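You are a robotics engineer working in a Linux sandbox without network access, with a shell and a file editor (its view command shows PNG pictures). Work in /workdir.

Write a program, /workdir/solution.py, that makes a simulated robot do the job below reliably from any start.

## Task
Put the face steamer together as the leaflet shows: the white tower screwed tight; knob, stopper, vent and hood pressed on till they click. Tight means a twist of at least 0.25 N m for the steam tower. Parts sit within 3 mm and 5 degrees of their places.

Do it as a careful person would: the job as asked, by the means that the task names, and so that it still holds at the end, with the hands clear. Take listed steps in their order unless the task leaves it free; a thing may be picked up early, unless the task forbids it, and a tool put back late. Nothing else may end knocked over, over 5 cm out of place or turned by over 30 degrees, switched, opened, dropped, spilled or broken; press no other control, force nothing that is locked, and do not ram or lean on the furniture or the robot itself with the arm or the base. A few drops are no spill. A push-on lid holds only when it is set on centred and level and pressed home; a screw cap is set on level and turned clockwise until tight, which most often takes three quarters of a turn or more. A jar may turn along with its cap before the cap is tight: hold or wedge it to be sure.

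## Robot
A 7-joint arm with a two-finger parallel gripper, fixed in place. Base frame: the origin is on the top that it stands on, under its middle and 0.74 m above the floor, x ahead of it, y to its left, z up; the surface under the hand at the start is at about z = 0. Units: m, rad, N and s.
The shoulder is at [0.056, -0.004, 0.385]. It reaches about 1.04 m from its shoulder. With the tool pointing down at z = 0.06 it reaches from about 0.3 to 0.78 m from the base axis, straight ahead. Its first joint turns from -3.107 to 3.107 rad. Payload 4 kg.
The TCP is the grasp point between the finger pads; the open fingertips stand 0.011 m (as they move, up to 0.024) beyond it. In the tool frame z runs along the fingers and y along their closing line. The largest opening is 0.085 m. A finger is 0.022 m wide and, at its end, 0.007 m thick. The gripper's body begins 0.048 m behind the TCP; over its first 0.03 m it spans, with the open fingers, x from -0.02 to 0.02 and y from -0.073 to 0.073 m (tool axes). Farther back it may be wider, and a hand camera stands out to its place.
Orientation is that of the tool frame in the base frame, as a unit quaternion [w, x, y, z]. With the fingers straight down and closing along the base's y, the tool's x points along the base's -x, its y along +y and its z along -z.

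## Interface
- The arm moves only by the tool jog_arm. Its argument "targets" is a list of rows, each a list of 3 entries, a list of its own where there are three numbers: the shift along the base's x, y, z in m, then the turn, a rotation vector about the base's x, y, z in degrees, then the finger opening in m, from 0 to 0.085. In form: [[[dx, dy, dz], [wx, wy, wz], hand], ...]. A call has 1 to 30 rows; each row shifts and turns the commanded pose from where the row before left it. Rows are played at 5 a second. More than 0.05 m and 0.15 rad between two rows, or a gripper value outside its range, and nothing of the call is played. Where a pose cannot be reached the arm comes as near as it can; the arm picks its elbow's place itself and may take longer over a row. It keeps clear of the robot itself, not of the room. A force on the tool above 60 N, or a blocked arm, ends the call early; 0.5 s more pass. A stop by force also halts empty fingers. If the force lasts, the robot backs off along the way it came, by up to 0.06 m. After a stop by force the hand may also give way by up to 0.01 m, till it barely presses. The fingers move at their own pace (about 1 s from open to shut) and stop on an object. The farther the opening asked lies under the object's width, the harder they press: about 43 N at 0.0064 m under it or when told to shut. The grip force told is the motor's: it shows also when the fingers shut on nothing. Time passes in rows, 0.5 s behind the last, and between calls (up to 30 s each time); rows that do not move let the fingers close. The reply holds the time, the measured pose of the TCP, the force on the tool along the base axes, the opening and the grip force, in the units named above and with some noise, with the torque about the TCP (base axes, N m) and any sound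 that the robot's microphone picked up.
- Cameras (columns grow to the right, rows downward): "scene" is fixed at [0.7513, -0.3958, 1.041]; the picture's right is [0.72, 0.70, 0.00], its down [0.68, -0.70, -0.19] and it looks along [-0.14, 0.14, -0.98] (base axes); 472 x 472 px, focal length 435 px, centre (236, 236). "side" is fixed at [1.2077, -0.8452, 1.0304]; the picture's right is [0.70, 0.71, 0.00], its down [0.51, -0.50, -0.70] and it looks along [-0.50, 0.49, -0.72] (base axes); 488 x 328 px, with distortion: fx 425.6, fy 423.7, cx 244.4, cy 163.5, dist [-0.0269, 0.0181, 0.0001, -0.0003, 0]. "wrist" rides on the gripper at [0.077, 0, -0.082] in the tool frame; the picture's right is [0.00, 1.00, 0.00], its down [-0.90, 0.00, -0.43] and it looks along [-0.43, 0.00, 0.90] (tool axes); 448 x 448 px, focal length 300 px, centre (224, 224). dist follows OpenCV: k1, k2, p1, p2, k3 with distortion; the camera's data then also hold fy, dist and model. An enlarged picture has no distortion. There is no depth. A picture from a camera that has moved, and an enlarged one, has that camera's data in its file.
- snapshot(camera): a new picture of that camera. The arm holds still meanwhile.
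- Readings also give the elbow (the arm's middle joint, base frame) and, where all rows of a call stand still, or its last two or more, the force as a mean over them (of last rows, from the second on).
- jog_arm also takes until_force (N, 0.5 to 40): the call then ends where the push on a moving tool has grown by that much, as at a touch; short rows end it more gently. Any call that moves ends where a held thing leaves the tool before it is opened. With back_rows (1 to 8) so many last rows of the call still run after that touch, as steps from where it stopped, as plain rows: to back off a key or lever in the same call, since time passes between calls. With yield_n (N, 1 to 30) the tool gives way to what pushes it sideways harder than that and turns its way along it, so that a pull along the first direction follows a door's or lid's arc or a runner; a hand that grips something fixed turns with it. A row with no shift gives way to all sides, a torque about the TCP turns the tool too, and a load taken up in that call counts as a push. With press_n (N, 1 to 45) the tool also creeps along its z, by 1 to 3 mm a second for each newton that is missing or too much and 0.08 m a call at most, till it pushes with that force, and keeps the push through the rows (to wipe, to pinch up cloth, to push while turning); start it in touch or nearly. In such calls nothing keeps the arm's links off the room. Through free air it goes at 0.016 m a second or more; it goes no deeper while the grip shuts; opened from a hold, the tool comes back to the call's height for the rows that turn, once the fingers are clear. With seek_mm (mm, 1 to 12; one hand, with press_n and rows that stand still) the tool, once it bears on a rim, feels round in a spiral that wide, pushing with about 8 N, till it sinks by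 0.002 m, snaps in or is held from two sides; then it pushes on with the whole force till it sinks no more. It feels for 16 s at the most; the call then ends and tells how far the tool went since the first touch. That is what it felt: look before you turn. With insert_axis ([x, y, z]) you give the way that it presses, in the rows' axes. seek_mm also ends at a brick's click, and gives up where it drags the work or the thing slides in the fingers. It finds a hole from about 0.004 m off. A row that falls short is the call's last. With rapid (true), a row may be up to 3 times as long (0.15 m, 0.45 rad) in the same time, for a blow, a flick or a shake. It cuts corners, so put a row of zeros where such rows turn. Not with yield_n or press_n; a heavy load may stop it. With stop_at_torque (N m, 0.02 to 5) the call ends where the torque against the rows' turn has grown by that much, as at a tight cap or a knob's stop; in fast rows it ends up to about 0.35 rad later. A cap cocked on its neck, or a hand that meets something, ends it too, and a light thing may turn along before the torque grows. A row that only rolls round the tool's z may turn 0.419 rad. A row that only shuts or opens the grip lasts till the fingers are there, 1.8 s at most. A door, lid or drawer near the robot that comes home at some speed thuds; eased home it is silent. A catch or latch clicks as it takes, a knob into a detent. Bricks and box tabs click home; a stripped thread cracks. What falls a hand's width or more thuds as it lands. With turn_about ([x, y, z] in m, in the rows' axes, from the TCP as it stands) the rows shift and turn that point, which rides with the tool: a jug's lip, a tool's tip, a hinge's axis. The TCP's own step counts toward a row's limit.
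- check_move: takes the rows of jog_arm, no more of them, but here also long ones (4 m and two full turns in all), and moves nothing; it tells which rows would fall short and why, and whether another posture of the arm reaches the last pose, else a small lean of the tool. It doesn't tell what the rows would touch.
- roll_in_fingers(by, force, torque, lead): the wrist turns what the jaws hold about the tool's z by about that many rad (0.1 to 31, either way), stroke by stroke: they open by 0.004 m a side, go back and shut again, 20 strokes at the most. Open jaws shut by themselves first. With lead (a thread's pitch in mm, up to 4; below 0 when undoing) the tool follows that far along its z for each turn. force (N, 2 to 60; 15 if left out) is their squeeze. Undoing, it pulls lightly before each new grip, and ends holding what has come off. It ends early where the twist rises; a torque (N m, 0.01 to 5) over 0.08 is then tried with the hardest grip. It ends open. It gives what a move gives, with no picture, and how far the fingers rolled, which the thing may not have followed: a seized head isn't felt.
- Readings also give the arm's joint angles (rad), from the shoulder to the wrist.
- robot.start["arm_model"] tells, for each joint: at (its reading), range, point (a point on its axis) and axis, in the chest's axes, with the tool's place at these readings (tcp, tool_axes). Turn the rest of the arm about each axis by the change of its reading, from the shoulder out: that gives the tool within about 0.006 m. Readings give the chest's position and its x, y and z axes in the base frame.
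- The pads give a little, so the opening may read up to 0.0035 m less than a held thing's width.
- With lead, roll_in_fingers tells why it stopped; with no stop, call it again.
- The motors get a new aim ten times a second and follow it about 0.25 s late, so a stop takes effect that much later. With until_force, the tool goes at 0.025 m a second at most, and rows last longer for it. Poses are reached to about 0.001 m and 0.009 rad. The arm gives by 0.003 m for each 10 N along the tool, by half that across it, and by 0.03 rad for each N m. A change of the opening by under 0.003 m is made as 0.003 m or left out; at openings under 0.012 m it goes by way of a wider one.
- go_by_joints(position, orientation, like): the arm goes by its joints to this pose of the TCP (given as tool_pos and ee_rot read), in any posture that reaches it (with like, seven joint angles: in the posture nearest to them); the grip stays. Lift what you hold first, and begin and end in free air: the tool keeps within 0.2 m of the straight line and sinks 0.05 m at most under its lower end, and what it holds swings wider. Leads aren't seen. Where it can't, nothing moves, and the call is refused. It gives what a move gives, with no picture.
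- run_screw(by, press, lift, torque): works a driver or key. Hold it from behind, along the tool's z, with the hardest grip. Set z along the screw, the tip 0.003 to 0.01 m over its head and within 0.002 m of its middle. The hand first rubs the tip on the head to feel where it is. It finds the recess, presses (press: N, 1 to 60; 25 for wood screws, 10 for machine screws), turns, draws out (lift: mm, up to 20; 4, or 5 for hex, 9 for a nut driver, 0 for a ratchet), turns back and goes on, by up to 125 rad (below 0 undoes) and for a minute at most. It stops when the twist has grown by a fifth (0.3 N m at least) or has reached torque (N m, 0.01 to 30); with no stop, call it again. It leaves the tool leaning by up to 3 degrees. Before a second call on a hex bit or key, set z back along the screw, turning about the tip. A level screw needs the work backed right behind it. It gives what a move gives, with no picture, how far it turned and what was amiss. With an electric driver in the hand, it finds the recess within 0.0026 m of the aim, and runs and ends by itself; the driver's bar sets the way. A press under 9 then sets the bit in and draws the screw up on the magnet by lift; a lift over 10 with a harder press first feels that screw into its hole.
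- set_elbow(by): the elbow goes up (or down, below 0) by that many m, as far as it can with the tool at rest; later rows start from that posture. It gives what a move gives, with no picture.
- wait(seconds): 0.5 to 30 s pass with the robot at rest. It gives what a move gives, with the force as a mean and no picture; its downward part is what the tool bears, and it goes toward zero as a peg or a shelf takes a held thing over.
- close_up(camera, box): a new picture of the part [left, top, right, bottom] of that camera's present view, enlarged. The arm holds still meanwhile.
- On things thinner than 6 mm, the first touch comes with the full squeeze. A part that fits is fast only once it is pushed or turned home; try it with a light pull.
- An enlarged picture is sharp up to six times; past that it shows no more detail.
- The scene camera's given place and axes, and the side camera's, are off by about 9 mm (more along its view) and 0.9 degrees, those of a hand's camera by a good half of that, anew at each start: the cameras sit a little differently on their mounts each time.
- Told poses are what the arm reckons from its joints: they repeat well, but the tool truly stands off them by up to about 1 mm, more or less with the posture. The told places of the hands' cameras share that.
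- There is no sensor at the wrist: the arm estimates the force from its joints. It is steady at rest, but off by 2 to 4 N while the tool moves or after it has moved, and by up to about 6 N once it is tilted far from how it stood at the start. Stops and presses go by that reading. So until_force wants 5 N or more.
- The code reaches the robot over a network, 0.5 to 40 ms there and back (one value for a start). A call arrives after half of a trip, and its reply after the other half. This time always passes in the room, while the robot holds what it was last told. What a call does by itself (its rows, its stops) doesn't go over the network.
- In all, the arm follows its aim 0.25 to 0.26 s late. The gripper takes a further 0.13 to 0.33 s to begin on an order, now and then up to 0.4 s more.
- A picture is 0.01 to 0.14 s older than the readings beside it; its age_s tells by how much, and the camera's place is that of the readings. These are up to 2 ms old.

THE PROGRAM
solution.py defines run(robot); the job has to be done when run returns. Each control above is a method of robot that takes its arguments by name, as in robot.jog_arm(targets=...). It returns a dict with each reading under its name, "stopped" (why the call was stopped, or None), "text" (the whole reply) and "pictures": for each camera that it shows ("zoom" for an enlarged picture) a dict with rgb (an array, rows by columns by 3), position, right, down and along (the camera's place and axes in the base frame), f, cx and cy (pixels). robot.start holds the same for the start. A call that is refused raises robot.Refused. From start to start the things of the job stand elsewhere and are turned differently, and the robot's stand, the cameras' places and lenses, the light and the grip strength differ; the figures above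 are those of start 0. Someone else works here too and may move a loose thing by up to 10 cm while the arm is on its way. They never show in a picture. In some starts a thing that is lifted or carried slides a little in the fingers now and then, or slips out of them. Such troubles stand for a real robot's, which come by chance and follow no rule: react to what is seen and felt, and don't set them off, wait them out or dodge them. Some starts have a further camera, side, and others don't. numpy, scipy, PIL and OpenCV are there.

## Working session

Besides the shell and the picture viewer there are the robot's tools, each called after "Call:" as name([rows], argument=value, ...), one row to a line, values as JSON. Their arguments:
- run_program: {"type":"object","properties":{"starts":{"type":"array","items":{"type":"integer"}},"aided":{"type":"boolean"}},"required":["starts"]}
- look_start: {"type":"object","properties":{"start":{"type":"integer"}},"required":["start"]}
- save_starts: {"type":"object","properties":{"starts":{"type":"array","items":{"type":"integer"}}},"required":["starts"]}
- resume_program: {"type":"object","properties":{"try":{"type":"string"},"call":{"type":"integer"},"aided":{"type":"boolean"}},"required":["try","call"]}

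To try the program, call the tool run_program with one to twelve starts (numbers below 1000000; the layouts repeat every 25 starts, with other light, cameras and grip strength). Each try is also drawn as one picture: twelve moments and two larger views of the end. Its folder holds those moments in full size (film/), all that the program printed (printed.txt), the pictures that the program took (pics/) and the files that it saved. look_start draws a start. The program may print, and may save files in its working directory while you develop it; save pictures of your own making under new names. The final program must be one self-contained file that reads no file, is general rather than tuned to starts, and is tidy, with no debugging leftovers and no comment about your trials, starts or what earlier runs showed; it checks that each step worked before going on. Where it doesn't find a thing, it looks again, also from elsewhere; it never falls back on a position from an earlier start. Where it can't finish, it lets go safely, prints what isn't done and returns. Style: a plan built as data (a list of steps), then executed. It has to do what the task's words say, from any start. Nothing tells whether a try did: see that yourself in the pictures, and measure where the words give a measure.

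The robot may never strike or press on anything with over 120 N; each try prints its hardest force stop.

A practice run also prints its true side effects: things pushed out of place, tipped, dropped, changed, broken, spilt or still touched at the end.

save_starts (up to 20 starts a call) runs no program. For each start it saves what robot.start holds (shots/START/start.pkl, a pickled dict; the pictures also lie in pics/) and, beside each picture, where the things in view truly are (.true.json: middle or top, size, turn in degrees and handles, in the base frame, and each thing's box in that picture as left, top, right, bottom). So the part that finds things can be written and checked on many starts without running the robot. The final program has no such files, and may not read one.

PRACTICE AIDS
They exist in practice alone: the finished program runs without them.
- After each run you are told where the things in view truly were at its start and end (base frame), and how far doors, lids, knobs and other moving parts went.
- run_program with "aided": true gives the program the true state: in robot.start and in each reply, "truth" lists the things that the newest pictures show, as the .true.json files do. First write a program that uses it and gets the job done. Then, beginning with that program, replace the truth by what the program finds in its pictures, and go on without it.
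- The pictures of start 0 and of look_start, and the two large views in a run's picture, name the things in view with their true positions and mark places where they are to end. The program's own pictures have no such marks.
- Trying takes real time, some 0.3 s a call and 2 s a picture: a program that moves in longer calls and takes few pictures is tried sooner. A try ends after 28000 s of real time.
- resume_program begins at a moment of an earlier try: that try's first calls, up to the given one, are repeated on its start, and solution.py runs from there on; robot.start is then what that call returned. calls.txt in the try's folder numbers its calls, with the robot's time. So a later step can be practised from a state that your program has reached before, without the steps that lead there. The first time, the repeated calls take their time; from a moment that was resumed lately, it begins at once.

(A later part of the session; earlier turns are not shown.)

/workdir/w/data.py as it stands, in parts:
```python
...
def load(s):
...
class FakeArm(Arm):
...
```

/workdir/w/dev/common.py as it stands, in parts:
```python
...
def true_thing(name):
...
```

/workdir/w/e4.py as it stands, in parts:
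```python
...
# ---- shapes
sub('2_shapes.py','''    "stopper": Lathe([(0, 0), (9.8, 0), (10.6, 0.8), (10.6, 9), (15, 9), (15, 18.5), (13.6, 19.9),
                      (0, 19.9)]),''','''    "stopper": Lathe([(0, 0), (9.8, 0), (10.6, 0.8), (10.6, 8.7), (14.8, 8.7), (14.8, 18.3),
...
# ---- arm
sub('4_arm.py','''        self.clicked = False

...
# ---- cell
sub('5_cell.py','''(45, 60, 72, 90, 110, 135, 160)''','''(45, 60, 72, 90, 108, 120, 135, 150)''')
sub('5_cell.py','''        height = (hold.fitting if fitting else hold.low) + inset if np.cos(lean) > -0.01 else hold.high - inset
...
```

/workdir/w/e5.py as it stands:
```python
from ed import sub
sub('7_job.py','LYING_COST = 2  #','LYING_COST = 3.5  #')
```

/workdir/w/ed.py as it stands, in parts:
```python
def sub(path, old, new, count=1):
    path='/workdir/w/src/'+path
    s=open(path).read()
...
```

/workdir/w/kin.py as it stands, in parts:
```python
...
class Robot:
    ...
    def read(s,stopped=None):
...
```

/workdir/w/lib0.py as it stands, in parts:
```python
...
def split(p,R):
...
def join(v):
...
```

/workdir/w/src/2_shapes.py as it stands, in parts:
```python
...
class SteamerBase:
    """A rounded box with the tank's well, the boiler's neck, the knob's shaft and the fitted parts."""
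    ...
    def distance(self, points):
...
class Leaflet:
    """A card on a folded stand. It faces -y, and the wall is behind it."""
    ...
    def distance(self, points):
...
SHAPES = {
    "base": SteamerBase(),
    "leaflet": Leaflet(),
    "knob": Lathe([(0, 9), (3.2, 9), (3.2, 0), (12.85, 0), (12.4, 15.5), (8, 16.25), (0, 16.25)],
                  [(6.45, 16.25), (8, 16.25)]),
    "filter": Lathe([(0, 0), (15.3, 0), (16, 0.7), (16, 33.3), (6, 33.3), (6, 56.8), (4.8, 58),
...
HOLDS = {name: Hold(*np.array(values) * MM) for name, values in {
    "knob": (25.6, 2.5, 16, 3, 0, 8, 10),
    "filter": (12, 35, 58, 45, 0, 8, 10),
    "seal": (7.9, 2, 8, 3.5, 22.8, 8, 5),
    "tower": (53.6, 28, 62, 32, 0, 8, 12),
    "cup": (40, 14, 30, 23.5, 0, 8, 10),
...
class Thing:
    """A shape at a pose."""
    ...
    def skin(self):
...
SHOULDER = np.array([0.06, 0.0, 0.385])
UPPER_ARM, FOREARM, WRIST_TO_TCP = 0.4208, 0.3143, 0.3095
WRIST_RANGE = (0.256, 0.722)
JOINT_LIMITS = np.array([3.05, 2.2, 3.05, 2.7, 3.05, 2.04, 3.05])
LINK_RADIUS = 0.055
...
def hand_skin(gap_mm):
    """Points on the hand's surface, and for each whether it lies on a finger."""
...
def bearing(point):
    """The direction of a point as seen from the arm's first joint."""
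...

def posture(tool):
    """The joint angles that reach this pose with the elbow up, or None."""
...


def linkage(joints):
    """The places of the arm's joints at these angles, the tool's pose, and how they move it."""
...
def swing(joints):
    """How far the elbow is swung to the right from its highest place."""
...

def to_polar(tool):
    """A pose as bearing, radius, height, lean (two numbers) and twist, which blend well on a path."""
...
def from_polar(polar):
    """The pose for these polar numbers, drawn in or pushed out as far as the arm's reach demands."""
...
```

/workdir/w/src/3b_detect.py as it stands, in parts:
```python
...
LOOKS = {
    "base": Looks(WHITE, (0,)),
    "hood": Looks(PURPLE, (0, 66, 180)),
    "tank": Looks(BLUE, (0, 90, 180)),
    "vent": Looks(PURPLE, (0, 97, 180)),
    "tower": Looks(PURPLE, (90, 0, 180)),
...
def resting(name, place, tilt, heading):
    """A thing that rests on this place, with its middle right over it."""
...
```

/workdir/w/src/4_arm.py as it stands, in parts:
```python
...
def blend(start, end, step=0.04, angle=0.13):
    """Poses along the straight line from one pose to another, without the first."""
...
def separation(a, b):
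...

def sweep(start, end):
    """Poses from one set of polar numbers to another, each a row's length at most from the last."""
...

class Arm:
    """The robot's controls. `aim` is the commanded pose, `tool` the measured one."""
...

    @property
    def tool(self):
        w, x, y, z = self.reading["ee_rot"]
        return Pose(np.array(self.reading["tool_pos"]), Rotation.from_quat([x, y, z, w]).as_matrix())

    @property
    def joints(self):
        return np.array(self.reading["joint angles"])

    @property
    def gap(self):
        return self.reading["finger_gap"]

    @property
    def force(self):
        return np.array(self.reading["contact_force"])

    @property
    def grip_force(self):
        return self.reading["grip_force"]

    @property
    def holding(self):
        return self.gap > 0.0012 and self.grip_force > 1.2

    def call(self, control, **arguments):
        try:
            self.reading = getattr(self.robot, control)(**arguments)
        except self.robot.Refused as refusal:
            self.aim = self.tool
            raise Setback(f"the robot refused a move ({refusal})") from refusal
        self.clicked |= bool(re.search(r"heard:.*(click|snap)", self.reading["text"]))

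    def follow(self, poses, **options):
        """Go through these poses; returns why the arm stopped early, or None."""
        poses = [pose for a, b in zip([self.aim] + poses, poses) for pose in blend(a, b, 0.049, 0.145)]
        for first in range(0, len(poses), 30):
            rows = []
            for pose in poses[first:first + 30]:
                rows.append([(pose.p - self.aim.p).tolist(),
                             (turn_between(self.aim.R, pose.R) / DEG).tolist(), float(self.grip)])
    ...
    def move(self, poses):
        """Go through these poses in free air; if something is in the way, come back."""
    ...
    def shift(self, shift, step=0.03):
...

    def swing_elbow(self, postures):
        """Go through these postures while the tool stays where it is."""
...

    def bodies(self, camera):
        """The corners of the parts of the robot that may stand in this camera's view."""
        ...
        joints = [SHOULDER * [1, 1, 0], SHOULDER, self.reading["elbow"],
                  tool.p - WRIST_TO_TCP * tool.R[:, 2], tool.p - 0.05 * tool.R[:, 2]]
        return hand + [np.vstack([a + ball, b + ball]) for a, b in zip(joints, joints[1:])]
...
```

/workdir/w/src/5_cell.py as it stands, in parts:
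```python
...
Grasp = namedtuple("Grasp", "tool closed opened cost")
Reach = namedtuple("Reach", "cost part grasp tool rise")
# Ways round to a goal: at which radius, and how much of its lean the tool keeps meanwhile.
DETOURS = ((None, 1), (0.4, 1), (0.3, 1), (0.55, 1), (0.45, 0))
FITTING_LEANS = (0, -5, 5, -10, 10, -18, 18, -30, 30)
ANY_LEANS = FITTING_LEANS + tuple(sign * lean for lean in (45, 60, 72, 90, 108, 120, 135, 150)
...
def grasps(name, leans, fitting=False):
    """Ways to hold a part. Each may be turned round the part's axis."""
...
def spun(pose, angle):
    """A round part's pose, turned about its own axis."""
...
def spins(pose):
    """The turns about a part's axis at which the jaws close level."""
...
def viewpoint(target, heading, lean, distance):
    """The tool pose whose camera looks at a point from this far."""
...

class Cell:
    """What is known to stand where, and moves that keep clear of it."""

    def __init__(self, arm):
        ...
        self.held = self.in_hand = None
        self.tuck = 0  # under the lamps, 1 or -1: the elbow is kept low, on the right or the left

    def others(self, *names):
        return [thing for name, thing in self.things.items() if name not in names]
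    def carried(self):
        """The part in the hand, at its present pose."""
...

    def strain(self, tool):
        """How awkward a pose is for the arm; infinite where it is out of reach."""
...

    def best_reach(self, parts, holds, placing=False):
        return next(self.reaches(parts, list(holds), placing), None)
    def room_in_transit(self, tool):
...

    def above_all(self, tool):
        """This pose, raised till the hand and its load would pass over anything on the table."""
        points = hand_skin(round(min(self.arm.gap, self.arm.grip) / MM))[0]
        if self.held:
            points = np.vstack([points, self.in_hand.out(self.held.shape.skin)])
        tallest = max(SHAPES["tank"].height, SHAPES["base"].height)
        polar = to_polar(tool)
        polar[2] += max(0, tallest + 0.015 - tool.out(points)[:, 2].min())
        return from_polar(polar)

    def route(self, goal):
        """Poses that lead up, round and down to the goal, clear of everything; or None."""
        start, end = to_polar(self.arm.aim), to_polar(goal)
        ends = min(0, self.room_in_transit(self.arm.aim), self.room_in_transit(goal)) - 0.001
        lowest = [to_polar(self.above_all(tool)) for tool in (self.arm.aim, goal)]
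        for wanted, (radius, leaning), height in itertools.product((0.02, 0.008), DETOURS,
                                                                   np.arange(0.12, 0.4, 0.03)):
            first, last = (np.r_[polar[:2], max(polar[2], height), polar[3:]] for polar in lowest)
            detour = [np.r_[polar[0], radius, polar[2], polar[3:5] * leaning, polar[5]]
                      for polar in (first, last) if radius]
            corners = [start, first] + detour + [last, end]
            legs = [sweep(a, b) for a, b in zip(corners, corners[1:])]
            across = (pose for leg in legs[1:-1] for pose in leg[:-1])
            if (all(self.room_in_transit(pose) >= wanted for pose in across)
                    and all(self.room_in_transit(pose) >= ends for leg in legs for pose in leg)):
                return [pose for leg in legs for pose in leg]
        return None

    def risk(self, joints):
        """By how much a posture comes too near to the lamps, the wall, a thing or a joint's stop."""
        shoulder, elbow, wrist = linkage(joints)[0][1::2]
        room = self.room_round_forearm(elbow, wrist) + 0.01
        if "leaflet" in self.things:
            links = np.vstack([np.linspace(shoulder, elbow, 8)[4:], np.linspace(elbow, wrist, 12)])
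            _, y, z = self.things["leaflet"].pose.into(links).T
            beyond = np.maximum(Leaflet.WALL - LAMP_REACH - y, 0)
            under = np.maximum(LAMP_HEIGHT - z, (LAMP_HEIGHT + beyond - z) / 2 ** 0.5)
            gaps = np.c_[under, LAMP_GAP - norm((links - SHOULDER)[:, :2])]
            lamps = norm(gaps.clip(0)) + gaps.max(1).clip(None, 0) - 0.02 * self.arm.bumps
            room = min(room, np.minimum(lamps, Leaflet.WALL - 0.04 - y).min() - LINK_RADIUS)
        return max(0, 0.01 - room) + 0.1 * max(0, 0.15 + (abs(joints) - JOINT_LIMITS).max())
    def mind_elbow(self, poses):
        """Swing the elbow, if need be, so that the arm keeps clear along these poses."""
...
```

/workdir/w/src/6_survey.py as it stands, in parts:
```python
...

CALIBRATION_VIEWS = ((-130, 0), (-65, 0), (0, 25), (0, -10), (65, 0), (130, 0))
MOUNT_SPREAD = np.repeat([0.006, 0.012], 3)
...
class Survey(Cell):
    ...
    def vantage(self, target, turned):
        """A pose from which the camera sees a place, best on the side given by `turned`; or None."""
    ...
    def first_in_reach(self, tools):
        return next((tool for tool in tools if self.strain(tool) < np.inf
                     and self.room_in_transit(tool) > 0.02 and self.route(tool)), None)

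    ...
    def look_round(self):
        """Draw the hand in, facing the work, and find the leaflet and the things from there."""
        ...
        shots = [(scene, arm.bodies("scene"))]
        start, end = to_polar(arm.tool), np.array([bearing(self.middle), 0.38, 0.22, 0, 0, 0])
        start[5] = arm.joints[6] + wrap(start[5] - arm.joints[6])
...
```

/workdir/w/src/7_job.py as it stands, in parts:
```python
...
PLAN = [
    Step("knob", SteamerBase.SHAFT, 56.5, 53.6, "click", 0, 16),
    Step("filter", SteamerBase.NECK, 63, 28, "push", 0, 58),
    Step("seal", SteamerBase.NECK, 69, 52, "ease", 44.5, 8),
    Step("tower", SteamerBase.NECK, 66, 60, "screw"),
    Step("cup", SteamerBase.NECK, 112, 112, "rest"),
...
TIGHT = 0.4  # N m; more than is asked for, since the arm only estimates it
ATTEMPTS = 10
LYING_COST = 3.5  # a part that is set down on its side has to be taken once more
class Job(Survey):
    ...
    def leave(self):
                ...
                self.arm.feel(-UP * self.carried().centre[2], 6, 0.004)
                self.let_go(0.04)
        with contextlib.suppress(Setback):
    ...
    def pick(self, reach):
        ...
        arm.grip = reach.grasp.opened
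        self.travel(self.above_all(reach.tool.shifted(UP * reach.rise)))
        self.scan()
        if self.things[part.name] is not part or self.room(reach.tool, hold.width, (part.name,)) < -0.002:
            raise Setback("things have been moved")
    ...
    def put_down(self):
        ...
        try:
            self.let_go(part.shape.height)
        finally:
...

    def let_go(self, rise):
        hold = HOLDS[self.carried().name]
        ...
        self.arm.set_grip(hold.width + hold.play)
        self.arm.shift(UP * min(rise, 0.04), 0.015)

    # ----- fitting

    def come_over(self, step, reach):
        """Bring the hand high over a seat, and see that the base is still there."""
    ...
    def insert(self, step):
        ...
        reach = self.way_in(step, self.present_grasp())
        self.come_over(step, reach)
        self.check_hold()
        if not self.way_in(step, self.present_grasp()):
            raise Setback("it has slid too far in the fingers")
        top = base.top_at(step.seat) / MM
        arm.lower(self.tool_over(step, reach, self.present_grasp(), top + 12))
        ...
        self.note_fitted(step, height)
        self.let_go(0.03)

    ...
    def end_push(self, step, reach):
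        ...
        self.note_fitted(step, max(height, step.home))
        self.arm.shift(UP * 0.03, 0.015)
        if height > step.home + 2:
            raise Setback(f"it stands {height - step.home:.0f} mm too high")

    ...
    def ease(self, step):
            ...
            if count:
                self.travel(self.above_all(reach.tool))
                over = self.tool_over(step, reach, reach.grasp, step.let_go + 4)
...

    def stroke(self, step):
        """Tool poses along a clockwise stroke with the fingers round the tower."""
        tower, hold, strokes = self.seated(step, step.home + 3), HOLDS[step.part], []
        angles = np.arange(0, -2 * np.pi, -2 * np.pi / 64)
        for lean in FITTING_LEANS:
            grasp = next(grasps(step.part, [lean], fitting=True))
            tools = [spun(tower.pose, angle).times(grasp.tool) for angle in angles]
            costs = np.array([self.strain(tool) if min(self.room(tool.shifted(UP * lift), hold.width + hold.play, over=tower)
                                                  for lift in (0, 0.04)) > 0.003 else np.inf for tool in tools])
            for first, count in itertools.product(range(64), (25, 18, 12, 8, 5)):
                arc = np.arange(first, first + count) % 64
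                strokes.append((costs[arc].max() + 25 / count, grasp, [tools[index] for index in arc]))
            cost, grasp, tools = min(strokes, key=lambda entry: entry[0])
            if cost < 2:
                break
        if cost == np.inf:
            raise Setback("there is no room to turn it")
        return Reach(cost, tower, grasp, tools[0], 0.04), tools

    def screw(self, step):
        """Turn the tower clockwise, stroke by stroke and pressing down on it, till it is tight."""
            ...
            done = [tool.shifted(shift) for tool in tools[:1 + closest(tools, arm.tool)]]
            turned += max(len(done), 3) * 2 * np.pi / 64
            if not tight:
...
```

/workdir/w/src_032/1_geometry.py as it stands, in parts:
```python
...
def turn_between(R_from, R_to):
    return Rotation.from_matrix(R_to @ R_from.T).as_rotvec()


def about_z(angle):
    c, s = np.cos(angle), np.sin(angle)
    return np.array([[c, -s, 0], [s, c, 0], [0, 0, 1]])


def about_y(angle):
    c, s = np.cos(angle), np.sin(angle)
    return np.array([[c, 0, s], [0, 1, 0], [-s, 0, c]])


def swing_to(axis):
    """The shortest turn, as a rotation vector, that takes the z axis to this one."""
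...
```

```bash
cd /workdir; grep -n "def look_round" -A26 w/src_032/6_survey.py; cat w/leafs.py | head -40; python3 - <<'EOF'
exec(open('/workdir/w/data.py').read())
leaf=pickle.load(open('/workdir/w/leaf_all.pkl','rb'))
for s in range(20):
    st=load(s); arm=FakeArm(st); sc=View(st['pictures']['scene'],np.zeros(6)); mid=sc.at_height(sc.middle,0); L=Pose(*leaf[s])
    pl,T,_=linkage(arm.joints)
    print(s,'polar',to_polar(arm.tool).round(2),'q',arm.joints.round(2),'sw %.0f'%(swing(arm.joints)/DEG),'mid %.2f %.2f'%(bearing(mid),norm((mid-SHOULDER)[:2])),'sh',L.into(SHOULDER)[:2].round(2),'tool',L.into(T.p)[:2].round(2),'elb',L.into(pl[3]).round(2),'mid',L.into(mid)[:2].round(2))
EOF
```

```text
135:    def look_round(self):
136-        """Bring the hand over the middle of the work, and find the leaflet and the base from there."""
137-        arm, scene = self.arm, self.arm.look("scene")
138-        self.middle = scene.at_height(scene.middle, 0)
139-        shots = [(scene, arm.bodies("scene"))]
140-        start, end = to_polar(arm.tool), to_polar(Pose(self.middle + UP * 0.24, FINGERS_DOWN))
141-        twist = arm.reading["joint angles"][6]
142-        start[5] = twist + wrap(start[5] - twist)
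143-        end[1], end[5] = np.clip(end[1], 0.38, 0.6), np.copysign(2.3, start[5])
144-        low = start + 0.15 * (end - start)
145-        low[2] = min(start[2], 0.26)
146-        arm.move(sweep(start, low) + sweep(low, end))
147-        arm.raise_elbow()
148-        for twist in np.linspace(end[5], -end[5], 4):
149-            arm.move(sweep(to_polar(arm.aim), np.r_[end[:5], twist]))
150-            arm.raise_elbow()
151-            shots.append((self.scan() if "base" in self.lost else self.look(), arm.bodies("wrist")))
152-        shots.append((arm.look("scene"), arm.bodies("scene")))
153-        if "base" in self.lost:
154-            self.place_leaflet(shots)
155-        self.find("base")
156-        self.place_leaflet(shots)
157-        self.calibrate()
158-        for name in self.loose():
159-            with contextlib.suppress(Setback):
160-                self.find(name)
161-        self.place_leaflet(shots)
exec(open('/workdir/w/data.py').read())
leaf=pickle.load(open('/workdir/w/leaf.pkl','rb'))
for s in range(20):
    st=load(s)
    class R: start=st
    arm=Arm(R); views=[View(st['pictures']['scene'],np.zeros(6)),View(st['pictures']['wrist'],np.zeros(6),0.085)]
    th=[true_thing(n) for n in LOOKS]
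    signs=[leaflet_signs(v,v.uncovered(arm.bodies(c)+[t.skin for t in th])) for v,c in zip(views,('scene','wrist'))]
    L=find_leaflet(views,signs,views[0].at_height(views[0].middle,0)).pose
    print(s,np.round(L.into(SHOULDER)[:2],2),round(np.arctan2(L.R[1,0],L.R[0,0])/DEG), np.round(L.p-leaf[s][0],2) if s in leaf else '')
    leaf.setdefault(s,tuple(L))
pickle.dump(leaf,open('/workdir/w/leaf_all.pkl','wb'))
0 polar [-0.89  0.5   0.32  0.   -0.   -2.25] q [-0.85  0.52  0.07  1.42 -0.04  1.2  -2.22] sw -2 mid -0.42 0.60 sh [-0.58 -0.1 ] tool [-0.27 -0.49] elb [-0.44 -0.26  0.75] mid [-0.04 -0.35]
1 polar [-0.83  0.39  0.31  0.    0.   -2.31] q [-0.78  0.28  0.07  1.85 -0.02  1.01 -2.28] sw -1 mid -0.54 0.52 sh [-0.58 -0.11] tool [-0.33 -0.4 ] elb [-0.5  -0.19  0.79] mid [-0.14 -0.38]
2 polar [ 1.09  0.51  0.31 -0.    0.    2.05] q [ 1.31  0.58  0.37  1.43 -0.21  1.18  2.22] sw -12 mid 0.41 0.61 sh [-0.57 -0.14] tool [-0.08  0.  ] elb [-0.37 -0.03  0.74] mid [-0.   -0.37]
3 polar [-0.6   0.41  0.26  0.    0.   -2.54] q [-0.34  0.41  0.36  1.86 -0.18  0.9  -2.36] sw -9 mid -1.31 0.62 sh [-0.6  -0.07] tool [-0.2   0.01] elb [-0.45  0.    0.77] mid [-0.06 -0.38]
4 polar [-0.04  0.4   0.35  0.   -0.   -3.1 ] q [ 0.59  0.34  0.86  1.76 -0.28  1.17 -2.8 ] sw -18 mid -0.54 0.40 sh [-0.61 -0.11] tool [-0.22 -0.13] elb [-0.49 -0.03  0.78] mid [-0.27 -0.31]
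5 polar [ 0.05  0.4   0.36 -0.   -0.    3.09] q [-0.79  0.64 -1.39  1.67  0.64  1.38  2.45] sw 45 mid 0.24 0.52 sh [-0.53 -0.56] tool [-0.12 -0.54] elb [-0.36 -0.74  0.72] mid [-0.03 -0.44]
6 polar [0.21 0.4  0.31 0.   0.   2.94] q [-0.48  0.51 -0.99  1.78  0.47  1.12  2.47] sw 28 mid -0.58 0.46 sh [-0.58 -0.11] tool [-0.18 -0.03] elb [-0.4  -0.2   0.75] mid [-0.19 -0.36]
7 polar [ 0.15  0.46  0.36 -0.   -0.    2.99] q [-0.51  0.7  -1.21  1.48  0.65  1.41  2.42] sw 44 mid 0.27 0.60 sh [-0.67 -0.52] tool [-0.19 -0.5 ] elb [-0.44 -0.68  0.71] mid [-0.07 -0.43]
8 polar [-0.09  0.48  0.3   0.    0.   -3.05] q [ 0.39  0.59  0.79  1.56 -0.44  1.18 -2.66] sw -26 mid 0.42 0.37 sh [ 0.15 -0.55] tool [-0.13 -0.17] elb [-0.06 -0.45  0.74] mid [-0.18 -0.4 ]
9 polar [ 0.52  0.46  0.32  0.   -0.    2.62] q [ 0.18  0.49 -0.51  1.58  0.25  1.14  2.4 ] sw 15 mid 0.47 0.54 sh [-0.54 -0.59] tool [-0.14 -0.35] elb [-0.34 -0.55  0.76] mid [-0.06 -0.34]
10 polar [ 0.23  0.46  0.28 -0.   -0.    2.91] q [-0.35  0.67 -0.96  1.63  0.59  1.15  2.39] sw 34 mid -0.49 0.44 sh [-0.58 -0.11] tool [-0.13 -0.01] elb [-0.34 -0.2   0.71] mid [-0.2  -0.32]
11 polar [-0.47  0.53  0.29  0.    0.   -2.67] q [-0.14  0.66  0.58  1.39 -0.37  1.2  -2.38] sw -21 mid 0.38 0.52 sh [-0.64 -0.52] tool [-0.18 -0.78] elb [-0.39 -0.57  0.72] mid [-0.16 -0.35]
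12 polar [ 1.22  0.41  0.27  0.   -0.    1.92] q [ 1.08  0.4  -0.18  1.83  0.09  0.92  1.84] sw 4 mid 0.36 0.53 sh [ 0.31 -0.52] tool [-0.06 -0.69] elb [ 0.16 -0.56  0.77] mid [-0.17 -0.3 ]
13 polar [-1.13  0.43  0.34  0.    0.   -2.01] q [-1.09  0.35  0.06  1.66 -0.02  1.13 -1.99] sw -1 mid -0.60 0.54 sh [-0.58 -0.06] tool [-0.42 -0.46] elb [-0.52 -0.19  0.78] mid [-0.15 -0.4 ]
14 polar [-1.09  0.51  0.26  0.    0.   -2.06] q [-1.05  0.61  0.06  1.49 -0.04  1.03 -2.02] sw -2 mid -0.54 0.52 sh [-0.61 -0.08] tool [-0.37 -0.54] elb [-0.49 -0.29  0.73] mid [-0.16 -0.35]
15 polar [-0.62  0.41  0.27  0.    0.   -2.53] q [-0.36  0.4   0.35  1.85 -0.17  0.92 -2.35] sw -9 mid -0.61 0.50 sh [-0.59 -0.11] tool [-0.27 -0.35] elb [-0.44 -0.17  0.77] mid [-0.18 -0.4 ]
16 polar [-0.01  0.37  0.35  0.    0.   -3.13] q [-0.89  0.95 -1.82  1.8   0.91  1.63  2.13] sw 74 mid -0.59 0.46 sh [-0.58 -0.11] tool [-0.2  -0.11] elb [-0.37 -0.37  0.63] mid [-0.2  -0.36]
17 polar [0.89 0.4  0.28 0.   0.   2.25] q [ 0.78  0.37 -0.15  1.85  0.06  0.93  2.18] sw 3 mid 0.32 0.57 sh [-0.64 -0.59] tool [-0.4  -0.27] elb [-0.54 -0.48  0.78] mid [-0.11 -0.4 ]
18 polar [-1.89  0.44  0.31  0.   -0.   -1.25] q [-1.86  0.41  0.05  1.67 -0.02  1.07 -1.23] sw -1 mid -1.36 0.52 sh [-0.55 -0.07] tool [-0.36 -0.46] elb [-0.47 -0.21  0.77] mid [-0.11 -0.36]
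19 polar [-0.79  0.42  0.36  0.    0.   -2.35] q [-0.75  0.3   0.07  1.66 -0.02  1.18 -2.32] sw -1 mid -0.62 0.43 sh [-0.56 -0.55] tool [-0.15 -0.56] elb [-0.44 -0.55  0.79] mid [-0.14 -0.48]
```

```bash
cd /workdir/w; cp -r src src_ctx6; cat > e6.py <<'EOF'
from ed import sub
import re
def cut(path, start, end, new):
    p='/workdir/w/src/'+path; s=open(p).read(); i=s.index(start); j=s.index(end,i) if end else len(s)
    open(p,'w').write(s[:i]+new+s[j:])

sub('1_geometry.py','Rotation.from_matrix(R_to @ R_from.T).as_rotvec()','Rotation.from_matrix(R_to @ np.swapaxes(R_from, -1, -2)).as_rotvec()')
cut('1_geometry.py','def about_z(angle):','def swing_to','''def about_z(angle):
    c, s, o = np.cos(angle), np.sin(angle), np.zeros_like(angle)
    return np.array([[c, s, o], [-s, c, o], [o, o, o + 1]]).T


def about_y(angle):
    c, s, o = np.cos(angle), np.sin(angle), np.zeros_like(angle)
    return np.array([[c, o, -s], [o, o + 1, o], [s, o, c]]).T


''')
cut('2_shapes.py','JOINT_LIMITS =','STAND =','''JOINT_SIGNS = np.array([1, 1, -1, 1, -1, 1, -1])
JOINT_LIMITS = np.array([2.9, 2.1, 2.9, 2.52, 2.9, 1.94, 2.9])
# The postures tried for a pose: how far the elbow is swung to the right, which way the wrist bends.
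SWINGS, BENDS = np.array(list(itertools.product(np.arange(-90, 91, 10) * DEG, (1, -1)))).T
LINK_RADIUS = 0.055
# Lamps stand out from the wall: this high, this far, and no nearer than this to the robot's axis.
LAMP_HEIGHT, LAMP_REACH, LAMP_GAP = 0.68, 0.39, 0.29
''')
cut('2_shapes.py','def posture(tool):','def to_polar','''def wrist_at(tool):
    return tool.p - WRIST_TO_TCP * tool.R[:, 2]


def postures(tool):
    """The joint angles that reach a pose, one row for each of SWINGS and BENDS."""
    wrist = wrist_at(tool) - SHOULDER
    span, right = norm(wrist), unit(np.cross(wrist, UP))
    along = (span ** 2 + UPPER_ARM ** 2 - FOREARM ** 2) / (2 * span)
    outward = np.c_[np.cos(SWINGS), np.sin(SWINGS)] @ [np.cross(right, unit(wrist)), right]
    elbow = unit(wrist) * along + outward * np.sqrt(max(UPPER_ARM ** 2 - along ** 2, 0))
    R, angles = np.eye(3), []
    for link, sign in ((elbow, 1), (wrist - elbow, 1), (tool.R[:, 2], BENDS)):
        x, y, z = np.einsum("...i,...ij->j...", link, R)
        angles += [np.arctan2(sign * y, sign * x), sign * np.arctan2(np.hypot(x, y), z)]
        R = R @ about_z(angles[-2]) @ about_y(angles[-1])
    x, y, _ = (-tool.R[:, 0] @ R).T
    return np.stack(angles + [np.arctan2(y, x)], 1) * JOINT_SIGNS


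def linkage(joints):
    """The places and axes of the joints, and the tool's pose, for one posture or for rows of them."""
    place, R, places, axes = SHOULDER + 0 * joints[..., :3], np.eye(3), [], []
    for angle, sign, length in zip(joints.T, JOINT_SIGNS,
                                   (0, UPPER_ARM, 0, FOREARM, 0, WRIST_TO_TCP, 0)):
        R = R @ (about_y if length else about_z)(sign * angle)
        places.append(place)
        axes.append(sign * R[..., 1 if length else 2])
        place = place + length * R[..., 2]
    return np.array(places), np.array(axes), Pose(place, R @ about_z(np.pi))


def foresee(joints, poses):
    """The postures through these poses, as the arm finds them when jogged: with the least motion."""
    for pose in poses:
        for share in (0.5, 1, 1):
            places, axes, tool = linkage(joints)
            slopes = np.concatenate([np.cross(axes, tool.p - places), axes], -1)
            miss = np.concatenate([pose.p - tool.p, turn_between(tool.R, pose.R)], -1)
            inverse = np.linalg.pinv(np.moveaxis(slopes, 0, -2), 0.01)
            joints = joints + share * np.einsum("...i,...ij->...j", miss, inverse)
        yield joints


''')
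cut('4_arm.py','def sweep(start, end):','class Arm','')
cut('4_arm.py','    def swing_elbow','    def bodies','''    def go_by_joints(self, joints):
        """Go straight to a posture; returns why the arm stopped early, or None."""
        goal = linkage(joints)[2]
        x, y, z, w = Rotation.from_matrix(goal.R).as_quat().tolist()
        self.call("go_by_joints", position=goal.p.tolist(), orientation=[w, x, y, z],
                  like=joints.tolist())
        self.aim = self.tool if self.reading["stopped"] else goal
        return self.reading["stopped"]

    def go(self, route):
        """Go from posture to posture; if something is in the way, come back."""
        for before, joints in zip(route, route[1:]):
            stopped = self.go_by_joints(joints)
            if stopped and "left the tool" in stopped and not self.loaded:
                stopped = self.go_by_joints(joints)
            if stopped and "blocked" in stopped:
                self.bumps += 1
                self.go_by_joints(before)
            if stopped:
                raise Setback(f"the arm did not get where it should ({stopped})")

''')
sub('4_arm.py','''                  tool.p - WRIST_TO_TCP * tool.R[:, 2], tool.p''','''                  wrist_at(tool), tool.p''')

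sub('5_cell.py','''Reach = namedtuple("Reach", "cost part grasp tool rise")''','''# A reach is the tool's pose on a part, how far the hand comes straight down to it, and where it
# passes over everything on the table before that.
Reach = namedtuple("Reach", "cost part grasp tool rise over")''')
sub('5_cell.py','''FITTING_LEANS = (0''','''STRIDE = np.array([0.7, 0.2, 0.15, 0.5, 0.5, 1.6])  # the most that one hop changes of each polar number
FITTING_LEANS = (0''')
sub('5_cell.py','''class Cell:
''','''def lifted(tool, rise):
    return from_polar(to_polar(tool) + np.r_[0, 0, rise, 0, 0, 0])


def stations(start, end):
    """Poses from one set of polar numbers to another, a hop apart, without the first."""
    count = int(np.ceil((abs(end - start) / STRIDE).max() - 0.01))
    return [from_polar(polar) for polar in np.linspace(start, end, count + 1)[1:]]


class Cell:
''')
sub('5_cell.py','''on the right or the left
''','''on the right or the left
        self.dead_ends = []  # poses that the arm has failed to get to
''')
cut('5_cell.py','    def strain(self, tool):','    def best_reach','''    @property
    def ceiling(self):
        """The height at which something passes over anything on the table."""
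        return max(SHAPES["tank"].height, SHAPES["base"].height) + 0.015

    def room(self, tool, gap, ignore=(), over=None):
        """The room to spare round the hand; fingers right over `over` don't count."""
        points, on_finger = hand_skin(round(gap / MM))
        points = tool.out(points)
        room = self.distance(points, ignore) - np.where(on_finger, 0.001, 0.006)
        if over is not None and over.tilt < 0.3:
            aside = norm((points - over.pose.p)[:, :2]) > over.shape.radius + 0.004
            room = room[aside | (points[:, 2] < 0.02)]
        return room.min()

    def arm_room(self, joints):
        """For rows of postures, the room between the arm and the things, lamps, wall and joint stops."""
        shoulder, elbow, wrist = linkage(joints)[0][1::2]
        forearm = np.linspace(elbow, wrist, 10)
        shell = forearm[2:, :, None] + LINK_RADIUS * np.vstack([np.eye(3), -np.eye(3)])
        room = self.distance(shell.reshape(-1, 3)).reshape(shell.shape[:3]).min((0, 2)) - 0.005
        if "leaflet" in self.things:
            links = np.vstack([np.linspace(shoulder, elbow, 8)[4:], forearm])
            _, y, z = self.things["leaflet"].pose.into(links).T
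            beyond = np.maximum(Leaflet.WALL - LAMP_REACH - y, 0)
            under = np.maximum(LAMP_HEIGHT - z, (LAMP_HEIGHT + beyond - z) / 2 ** 0.5)
            gaps = np.dstack([under, LAMP_GAP - norm((links - SHOULDER)[..., :2]).T])
            lamps = norm(gaps.clip(0)) + gaps.max(2).clip(None, 0) - 0.02 * self.arm.bumps
            room = np.minimum(room, np.minimum(lamps, Leaflet.WALL - 0.03 - y).min(1) - LINK_RADIUS)
        return np.minimum(room, (JOINT_LIMITS - abs(joints)).min(1))

    def strain(self, tool):
        """How awkward a pose is for the arm, wherever its elbow is; infinite out of reach."""
        span = norm(wrist_at(tool) - SHOULDER)
        if not WRIST_RANGE[0] <= span <= WRIST_RANGE[1]:
            return np.inf
        sideways, outward, twist = to_polar(tool)[3:]
        return (np.hypot(sideways, outward) + 0.5 * abs(sideways) + 0.12 * (twist - 0.4 * self.tuck) ** 2
                + 6 * max(0, span - 0.7, 0.285 - span))

    def posture_costs(self, tool, then=()):
        """The postures for a pose and what each costs, if the arm is then jogged through more poses."""
        joints = postures(tool)
        room = self.arm_room(np.vstack([joints, *foresee(joints, then)])).reshape(-1, len(joints)).min(0)
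        costs = (20 * np.maximum(0.03 - room, 0) + 0.4 * abs(SWINGS - 0.45 * self.tuck)
                 + 0.3 * np.maximum(abs(joints[:, 4]) - 1.6, 0))
        return joints, np.where(room >= 0, costs, np.inf)

    def reaches(self, parts, holds, placing=False):
        """Ways to bring the hand down to any of these parts, or to set one there; cheapest first."""
        ways = [(part, grasp, spun(part.pose, angle).times(grasp.tool))
                for part in parts for grasp in holds for angle in spins(part.pose)]
        waiting = sorted((self.strain(tool) + grasp.cost, index) for index, (_, grasp, tool) in enumerate(ways))
        ready = []
        for cost, index in waiting + [(np.inf, None)]:
            while ready and ready[0][0] <= cost:
                yield heapq.heappop(ready)[2]
            if cost == np.inf:
                return
            reach = self.checked_reach(cost, *ways[index], placing)
            if reach:
                heapq.heappush(ready, (reach.cost, index, reach))

    def checked_reach(self, cost, part, grasp, tool, placing):
        """A reach, with what it costs more for lack of room; None if hand or arm don't fit."""
        lowest = tool.out(hand_skin(round(grasp.closed / MM))[0])[:, 2].min()
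        rise = 0.03 if placing else max(0.035, part.skin[:, 2].max() + 0.015 - lowest)
        ignore, over = ((part.name,), part) if placing else ((), None)
        room = self.room(tool, grasp.closed, (part.name,), over)
        for lift in np.linspace(0, rise, 4):
            if room < 0 or self.strain(tool.shifted(UP * lift)) == np.inf:
                return None
            room = min(room, self.room(tool.shifted(UP * lift), grasp.opened, ignore, over))
        lowest = min(lowest, part.skin[:, 2].min()) if placing else lowest
        high = lifted(tool, max(rise, self.ceiling - lowest))
        if room < 0 or any(separation(high, pose) < 0.01 for pose in self.dead_ends):
            return None
        cost += 200 * max(0, 0.005 - room) + self.posture_costs(high, blend(high, tool, 0.1))[1].min()
        return Reach(cost, part, grasp, tool, rise, high) if cost < np.inf else None

''')
cut('5_cell.py','    def above_all(self, tool):',None,'''    def above_all(self, tool):
        """This pose, raised till the hand and its load would pass over anything on the table."""
        points = hand_skin(round(min(self.arm.gap, self.arm.grip) / MM))[0]
        if self.held:
            points = np.vstack([points, self.in_hand.out(self.held.shape.skin)])
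        return lifted(tool, max(0, self.ceiling - tool.out(points)[:, 2].min()))

    def best_postures(self, first, choices):
        """From a first posture, the cheapest way through one posture of each choice; or None."""
        ways, totals = first[None, None], np.zeros(1)
        for joints, costs in choices:
            sums = totals[:, None] + 0.2 * norm(ways[:, -1, None] - joints) ** 2
            ways = np.concatenate([ways[sums.argmin(0)], joints[:, None]], 1)
            totals = sums.min(0) + costs
        return ways[totals.argmin()] if totals.min() < np.inf else None

    def passable(self, start, end, needed):
        """Whether the arm can go straight from one posture to another, with this room round the hand."""
        joints = np.linspace(start, end, int(abs(end - start).max() / 0.06) + 3)
        places, axes = linkage(joints)[2]
        room, straight = self.arm_room(joints), np.linspace(places[0], places[-1], len(places))
        return (room.min() >= min(0, room[0]) - 0.005 and norm(places - straight).max() < 0.12
                and places[:, 2].min() > straight[:, 2].min() - 0.04
                and all(self.room_in_transit(tool) >= needed for tool in map(Pose, places, axes)))

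    def route(self, goal, then=()):
        """Postures that lead up, round and down to the goal, clear of everything; or None."""
        aim, arrival = self.arm.aim, self.posture_costs(goal, then)
        if arrival[1].min() == np.inf:
            return None
        present = next(foresee(self.arm.joints, [aim]))
        at_ends = min(0.005, self.room_in_transit(aim), self.room_in_transit(goal)) - 0.002
        lowest = [to_polar(self.above_all(tool)) for tool in (aim, goal)]
        for wanted, (radius, leaning), height in itertools.product((0.014, 0.007), DETOURS,
                                                                   np.arange(0.12, 0.4, 0.03)):
            first, last = (np.r_[polar[:2], max(polar[2], height), polar[3:]] for polar in lowest)
            detour = [np.r_[polar[0], radius, polar[2], polar[3:5] * leaning, polar[5]]
                      for polar in (first, last) if radius]
            corners = [to_polar(aim), first] + detour + [last, to_polar(goal)]
            legs = [stations(a, b) for a, b in zip(corners, corners[1:])]
            needs = [wanted if 0 < index < len(legs) - 1 else at_ends
                     for index, leg in enumerate(legs) for _ in leg] or [at_ends]
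            tools = sum(legs, [])[:-1]
            if all(self.room_in_transit(tool) >= need for tool, need in zip(tools, needs)):
                way = self.best_postures(present, [*map(self.posture_costs, tools), arrival])
                if way is not None and all(map(self.passable, way, way[1:], needs)):
                    return way
        return None

    def rise(self):
        """Lift the hand over everything on the table, as far as the elbow has room for that."""
        poses = blend(self.arm.aim, self.above_all(self.arm.aim), 0.02)
        room = self.arm_room(np.array(list(foresee(self.arm.joints, poses))))
        self.arm.move(poses[:2 + np.cumprod(room[2:] >= min(0, room[0])).sum()])

    def travel(self, goal, then=()):
        """Go to a pose in free air, in a posture that suits the poses that are to follow."""
        self.rise()
        self.dead_ends.append(goal)
        way = self.route(goal, then)
        if way is None:
            raise Setback("there is no clear way for the arm")
        self.arm.go(way)
        self.dead_ends.pop()

    def approach(self, reach, then=()):
        self.travel(reach.over, blend(reach.over, reach.tool, 0.05) + list(then))
''')
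cut('6_survey.py','        start, end = to_polar(arm.tool), np.array','            shots.append((self.scan()','''        side, _, _, _, _, twist = to_polar(arm.tool)
        arm.move(blend(arm.aim, from_polar([side, *DRAWN_IN, 0, 0, twist]), 0.025))
        twists = np.linspace(1, -1, 4) * np.copysign(2.1, arm.joints[6])
        self.travel(from_polar([bearing(self.middle), *DRAWN_IN, 0, 0, twists[0]]))
        for twist in twists:
            self.travel(from_polar([bearing(self.middle), 0.38, 0.27, 0, -20 * DEG, twist]))
''')
sub('6_survey.py','CALIBRATION_VIEWS =','DRAWN_IN = (0.27, 0.285)  # a radius and height at which the arm can turn, whatever stands where\nCALIBRATION_VIEWS =')
sub('6_survey.py','> 0.02 and self.route(tool)), None)','> 0.02 and self.route(tool) is not None), None)')
sub('7_job.py','''        self.travel(self.above_all(reach.tool.shifted(UP * reach.rise)))
        self.scan()
        if self.things[part''','''        self.approach(reach)
        self.scan()
        if self.things[part''')
sub('7_job.py','''        self.travel(self.above_all(reach.tool.shifted(UP * reach.rise)))
        if not self.regrip''','''        self.approach(reach)
        if not self.regrip''')
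sub('7_job.py','''    def come_over(self, step, reach):''','''    def come_over(self, reach, then=()):''')
sub('7_job.py','''        self.travel(self.above_all(reach.tool.shifted(UP * reach.rise)))
''','''        self.approach(reach, then)
''')
sub('7_job.py','''        self.come_over(step, reach)
        self.sight_seat(step)
        self.see_on_seat(step)
        self.mind_elbow([tool.shifted(UP * reach.rise) for tool in tools])
''','''        self.come_over(reach, tools[::-2][::-1])
        self.sight_seat(step)
        self.see_on_seat(step)
''')
sub('7_job.py','self.come_over(step, reach)','self.come_over(reach)',2)
sub('7_job.py','self.travel(self.above_all(reach.tool))','self.approach(reach)')
sub('7_job.py','''        self.arm.shift(UP * min(rise, 0.04), 0.015)
''','''        self.arm.shift(UP * 0.03, 0.015)
        self.rise()
''')
sub('7_job.py','def let_go(self, rise):','def let_go(self):')
sub('7_job.py','self.let_go(0.04)','self.let_go()'); sub('7_job.py','self.let_go(0.03)','self.let_go()'); sub('7_job.py','self.let_go(part.shape.height)','self.let_go()')
cut('7_job.py','    def stroke(self, step):','    def screw','''    def stroke(self, step):
        """The reach for a clockwise stroke with the fingers round the tower, and the poses along it."""
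        tower, hold, strokes = self.seated(step, step.home + 3), HOLDS[step.part], []
        for lean in FITTING_LEANS:
            grasp = next(grasps(step.part, [lean], fitting=True))._replace(opened=hold.width + hold.play)
            tools = [spun(tower.pose, -index * STROKE_STEP).times(grasp.tool) for index in range(64)]
            ring = [self.checked_reach(self.strain(tool), tower, grasp, tool, True) for tool in tools]
            for first, count in itertools.product(range(64), (25, 18, 12, 8, 5)):
                arc = (ring + ring)[first:first + count]
                if all(arc):
                    strokes.append((max(reach.cost for reach in arc) + 25 / count, arc))
            if any(cost < 2.3 for cost, _ in strokes):
                break
        if not strokes:
            raise Setback("there is no room to turn it")
        arc = min(strokes, key=lambda entry: entry[0])[1]
        return arc[0], [reach.tool for reach in arc]

''')
sub('7_job.py','* 2 * np.pi / 64','* STROKE_STEP')
sub('7_job.py','ATTEMPTS = 10','STROKE_STEP = 2 * np.pi / 64\nATTEMPTS = 10')
EOF
python3 e6.py && cat > kin.py <<'EOF'
"""kin.py mode starts...: kinematic dry run; mode 0 = as laid out, n>0 = parts tipped at random (seed n)"""
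exec(open('/workdir/w/data.py').read())
import time, io
leaf=pickle.load(open('/workdir/w/leaf_all.pkl','rb'))
def swing(joints):
    elbow, wrist = linkage(joints)[0][[3, 5]] - SHOULDER
    right = unit(np.cross(wrist, UP))
    return np.arctan2(elbow @ right, elbow @ np.cross(right, unit(wrist)))
def tag():
    f=sys._getframe(2); names=[]; part=''
    while f:
        if f.f_code.co_name not in ('follow','call','move','go','<module>','assemble','fetch','go_by_joints'): names.append(f.f_code.co_name)
        if f.f_code.co_name=='assemble': part=f.f_locals['step'].part
        f=f.f_back
    return part+':'+'/'.join(names[::-1])
class Robot:
    class Refused(Exception): pass
    def __init__(s,st):
        s.start=st; s.q=np.array(st['joint angles']); s.T=linkage(s.q)[2]; s.gap=0.085; s.path=[]; s.tags=[]; s.n=s.hops=0; s.job=None; s.width=None; s.t=0
        st.update(s.read())
    def read(s,stopped=None):
        pl,_,T=linkage(s.q); x,y,z,w=Rotation.from_matrix(T.R).as_quat(); s.n+=1
        held=s.width is not None and s.gap<s.width
        return {'tool_pos':T.p,'ee_rot':[w,x,y,z],'joint angles':s.q,'elbow':pl[3],'finger_gap':s.width if held else s.gap,'grip_force':40*held,'contact_force':[0,0,0],'wrist_torque':[0,0,0],'text':'heard: click','stopped':stopped}
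    def jog_arm(s,targets,**o):
        for d,w,g in targets:
            assert norm(d)<=0.05 and norm(w)*DEG<=0.15
            T=Pose(s.T.p+d,turn(np.array(w)*DEG)@s.T.R); s.gap=g
            if 'until_force' in o and s.job.held and T.times(s.job.in_hand).out(s.job.held.shape.skin)[:,2].min()<-0.0015: s.T=linkage(s.q)[2]; return s.read('touch')
            s.T=T; s.q=next(foresee(s.q,[s.T])); s.path.append(s.q); s.tags.append(tag())
        if 'press_n' in o: s.T=linkage(s.q)[2]
        return s.read()
    def go_by_joints(s,position,orientation,like):
        like=np.array(like); s.T=linkage(like)[2]; assert norm(s.T.p-position)<1e-6
        q=next(foresee(like-0.12*np.eye(7)[2]*like[2],[s.T])); t=tag()+'*'
        for x in np.linspace(s.q,q,int(abs(q-s.q).max()/0.1)+2)[1:]: s.path.append(x); s.tags.append(t)
        s.t+=0.6+abs(q-s.q).max()/0.37; s.q=q; s.hops+=1; return s.read()
    def snapshot(s,camera): return s.start
class Dry(Job):
    log=None
    def scan(s,thorough=()): pass
    def look(s,*a): s.carried()
    def find(s,name,*a):
        if name in s.lost: s.lost.discard(name); s.log.append('refind')
        return s.things[name]
    def sight(s,*a): return True
    def fit_in_hand(s,pose,view): return 1,pose
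    def check_hold(s): pass
    def sight_seat(s,step): pass
    def see_on_seat(s,step): return s.seated(step,step.home)
    def place_leaflet(s,shots):
        s.things['leaflet']=Thing('leaflet',L); sh,mi=L.into(np.array([SHOULDER,s.middle])); s.tuck=np.sign(mi[0]-sh[0])*(sh[1]>Leaflet.WALL-LAMP_REACH); s.n0=s.n0 or len(rb.path)
    def calibrate(s):
        target=s.things['base'].pose.p+UP*0.05; s.k0=0
        for heading,lean in CALIBRATION_VIEWS:
            tool=s.first_in_reach(viewpoint(target,share*heading*DEG,(lean+more)*DEG,0.23) for more in (0,12,-12,24,-24) for share in (1,0.7))
            if tool is not None: s.travel(tool); s.k0+=1
    def pick(s,reach):
        s.arm.robot.width=HOLDS[reach.part.name].width; s.log.append(f"{reach.part.name[:4]}{reach.part.tilt/DEG:.0f}:{reach.cost:.1f}/{np.arccos(-reach.tool.R[2,2])/DEG:.0f}" if reach.part.tilt>0.1 or reach.cost>2 else '')
        super().pick(reach)
    def let_go(s): super().let_go(); s.arm.robot.width=None
    def screw(s,step): s.arm.robot.width=HOLDS['tower'].width; s.k=0; super().screw(step); s.arm.robot.width=None
    def twist(s,tools): s.arm.follow(tools); s.k+=1; s.log.append(f'tw{len(tools)}'*(s.k==1)); return s.k==5
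mode=int(sys.argv[1])
for st_no in map(int,sys.argv[2:]):
    t0=time.process_time(); st=load(st_no); SHAPES['base']=SteamerBase(); rb=Robot(st); job=rb.job=Dry(Arm(rb)); job.log=[]; job.n0=0
    job.things={n:true_thing(n) for n in LOOKS}; job.things['base'].pose=Pose(job.things['base'].pose.p*[1,1,0],job.things['base'].pose.R)
    L=Pose(*leaf[st_no]); job.lost=set(); job.calibrated=True; job.seen_at=[t.centre for t in job.things.values()]
    rng=np.random.default_rng(mode*100+st_no)
    for n in LOOKS if mode else ():
        if n!='base':
            for _ in range(50):
                t=resting(n,job.things[n].centre*[1,1,0]+rng.normal(size=3)*[0.03,0.03,0],rng.choice(LOOKS[n].tilts)*DEG,rng.uniform(0,7))
                if job.distance(t.skin,(n,),table=False).min()>0.01 and Thing('leaflet',L).distance(t.skin).min()>0.01: job.things[n]=t; break
    out=io.StringIO(); sh=L.into(SHOULDER)
    with contextlib.redirect_stdout(out):
        job.look_round(); n0=job.n0
        for n in LOOKS:
            tool=job.vantage(job.things[n].centre*[1,1,0],0)
            if tool is None: print('no vantage',n)
            else: job.travel(tool)
        ATTEMPTS=3
        for step in PLAN:
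            try: job.assemble(step)
            except Setback as e:
                job.held=None; rb.width=None; job.note_fitted(step,step.home)
    P=np.array(rb.path); worst=[]
    # rod: 0.33 ahead of the shoulder where the robot is by the wall, else anywhere near its usual place
    xs=[sh[0]+0.33,sh[0]+0.4,sh[0]-0.3] if job.tuck else [-0.26,-0.2,-0.14]
    rod=np.vstack([[x,y,0.685+max(0,-0.26-y)] for x in xs for y in np.arange(-0.42,0.11,0.02)]); rod=L.out(rod)
    for q in P:
        a,b,c=linkage(q)[0][1::2]; pts=np.vstack([np.linspace(a,b,8),np.linspace(b,c,12)]); worst.append(min(norm(pts[:,None]-rod).min(),Leaflet.WALL-L.into(pts)[:,1].max())-0.052)
    sw=np.array([swing(q) for q in P])/DEG; ex=np.abs(P)-[3.054,2.199,3.054,2.53,3.054,2.042,3.054]
    print(st_no,'tuck',job.tuck,'cal',job.k0,'calls',rb.n,'hops',rb.hops,'%.0fs'%rb.t,'lamp %.0f/%.0f/%.0f'%(worst[0]*1000,min(worst[8:n0])*1000,min(worst[n0:])*1000),'sw %.0f..%.0f'%(sw[n0:].min(),sw[n0:].max()),'lim %.2f'%ex.max(),'cpu %.0f'%(time.process_time()-t0),' '.join(filter(None,job.log)),[l for l in out.getvalue().split('\n') if l and 'in place' not in l] or '',flush=True)
    i,j=np.unravel_index(ex.argmax(),ex.shape); k=n0+int(np.argmin(worst[n0:]))
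    if ex.max()>-0.02: print('   lim',i,'joint',j+1,rb.tags[i],P[i].round(2),'polar',to_polar(linkage(P[i])[2]).round(2),'sw',sw[i].round())
    if worst[k]<0.01: print('   lamp',k,rb.tags[k],P[k].round(2),'polar',to_polar(linkage(P[k])[2]).round(2),'sw',sw[k].round())
EOF
cd /workdir; python3 - <<'EOF'
exec(open('/workdir/w/data.py').read())
T=from_polar([0.3,0.5,0.1,0.2,-0.5,0.7]); P=postures(T); t=linkage(P)[2]
print(abs(t.p-T.p).max(),abs(t.R-T.R).max(),P[18].round(2),P[26].round(2))
q=next(foresee(P,[T.shifted(UP*0.05)])); print(abs(linkage(q)[2].p-T.p-UP*.05).max())
print(about_z(0.3),about_y(0.3),about_z(0))
EOF
timeout 500 python3 w/kin.py 0 0 3
```

```text
1.942890293094024e-16 5.551115123125783e-16 [ 0.13  0.81  0.    2.16 -2.39  0.4  -3.05] [-0.45  1.02 -0.85  2.16  2.29  0.46 -1.2 ]
5.079650633156574e-05
[[ 0.95533649 -0.29552021  0.        ]
 [ 0.29552021  0.95533649  0.        ]
 [ 0.          0.          1.        ]] [[ 0.95533649  0.          0.29552021]
 [ 0.          1.          0.        ]
 [-0.29552021  0.          0.95533649]] [[ 1. -0.  0.]
 [ 0.  1.  0.]
 [ 0.  0.  1.]]
```

```bash
cd /workdir; cat > /tmp/prof.py <<'EOF'
import cProfile, pstats, sys, signal, traceback
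sys.argv=['kin']+sys.argv[1:]
def h(*a): traceback.print_stack(limit=14); raise KeyboardInterrupt
signal.signal(signal.SIGALRM,h); signal.alarm(45)
p=cProfile.Profile()
try: p.runctx(open('/workdir/w/kin.py').read(),globals(),globals())
except KeyboardInterrupt: pass
pstats.Stats(p).sort_stats('cumtime').print_stats(32)
EOF
python3 /tmp/prof.py 0 0 2>&1 | cut -c1-150 | tail -62
```

```text
  File "/tmp/prof.py", line 6, in <module>
    try: p.runctx(open('/workdir/w/kin.py').read(),globals(),globals())
    exec(cmd, globals, locals)
  File "<string>", line 77, in <module>
  File "<string>", line 1408, in look_round
  File "<string>", line 56, in calibrate
  File "<string>", line 1358, in first_in_reach
  File "<string>", line 1359, in <genexpr>
  File "<string>", line 1227, in route
  File "<string>", line 1138, in posture_costs
    @array_function_from_c_func_and_dispatcher(_multiarray_umath.where)
  File "/tmp/prof.py", line 3, in h
    def h(*a): traceback.print_stack(limit=14); raise KeyboardInterrupt
         32010639 function calls (31994421 primitive calls) in 44.978 seconds

   Ordered by: cumulative time
   List reduced from 2338 to 32 due to restriction <32>

   ncalls  tottime  percall  cumtime  percall filename:lineno(function)
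        4    0.000    0.000   86.489   21.622 <string>:1357(first_in_reach)
       29    0.057    0.002   46.416    1.601 <string>:1208(route)
        1    0.000    0.000   44.999   44.999 <string>:1391(look_round)
        1    0.000    0.000   44.514   44.514 <string>:53(calibrate)
  154/129    0.000    0.000   44.399    0.344 {built-in method builtins.next}
        5    0.000    0.000   44.375    8.875 <string>:1358(<genexpr>)
    54750    6.454    0.000   33.890    0.001 <string>:1082(distance)
5160/3726    0.017    0.000   26.932    0.007 {built-in method builtins.all}
    41714    0.044    0.000   23.324    0.001 <string>:1175(room_in_transit)
    41714    0.183    0.000   23.266    0.001 <string>:1097(room)
     2987    0.034    0.000   21.128    0.007 <string>:1199(passable)
    33053    0.036    0.000   17.535    0.001 <string>:1206(<genexpr>)
    10043    0.177    0.000   15.823    0.002 <string>:1132(posture_costs)
   915286    0.597    0.000   15.628    0.000 <string>:29(norm)
    13036    0.725    0.000   15.574    0.001 <string>:1107(arm_room)
  2190908   13.959    0.000   13.959    0.000 {method 'reduce' of 'numpy.ufunc' objects}
    12142    0.008    0.000    5.794    0.000 <string>:1226(<genexpr>)
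    55370    0.050    0.000    4.805    0.000 <string>:341(distance)
    54627    1.030    0.000    4.238    0.000 <string>:271(distance)
    55493    0.919    0.000    3.713    0.000 <string>:99(box_distance)
    54750    0.094    0.000    3.347    0.000 <string>:216(size)
    54815    0.019    0.000    3.248    0.000 <string>:212(height)
    54815    0.173    0.000    3.229    0.000 <string>:220(top_at)
    10043    0.764    0.000    2.630    0.000 <string>:411(postures)
    16227    1.195    0.000    2.252    0.000 <string>:427(linkage)
    82803    0.038    0.000    2.023    0.000 {method 'max' of 'numpy.ndarray' objects}
```

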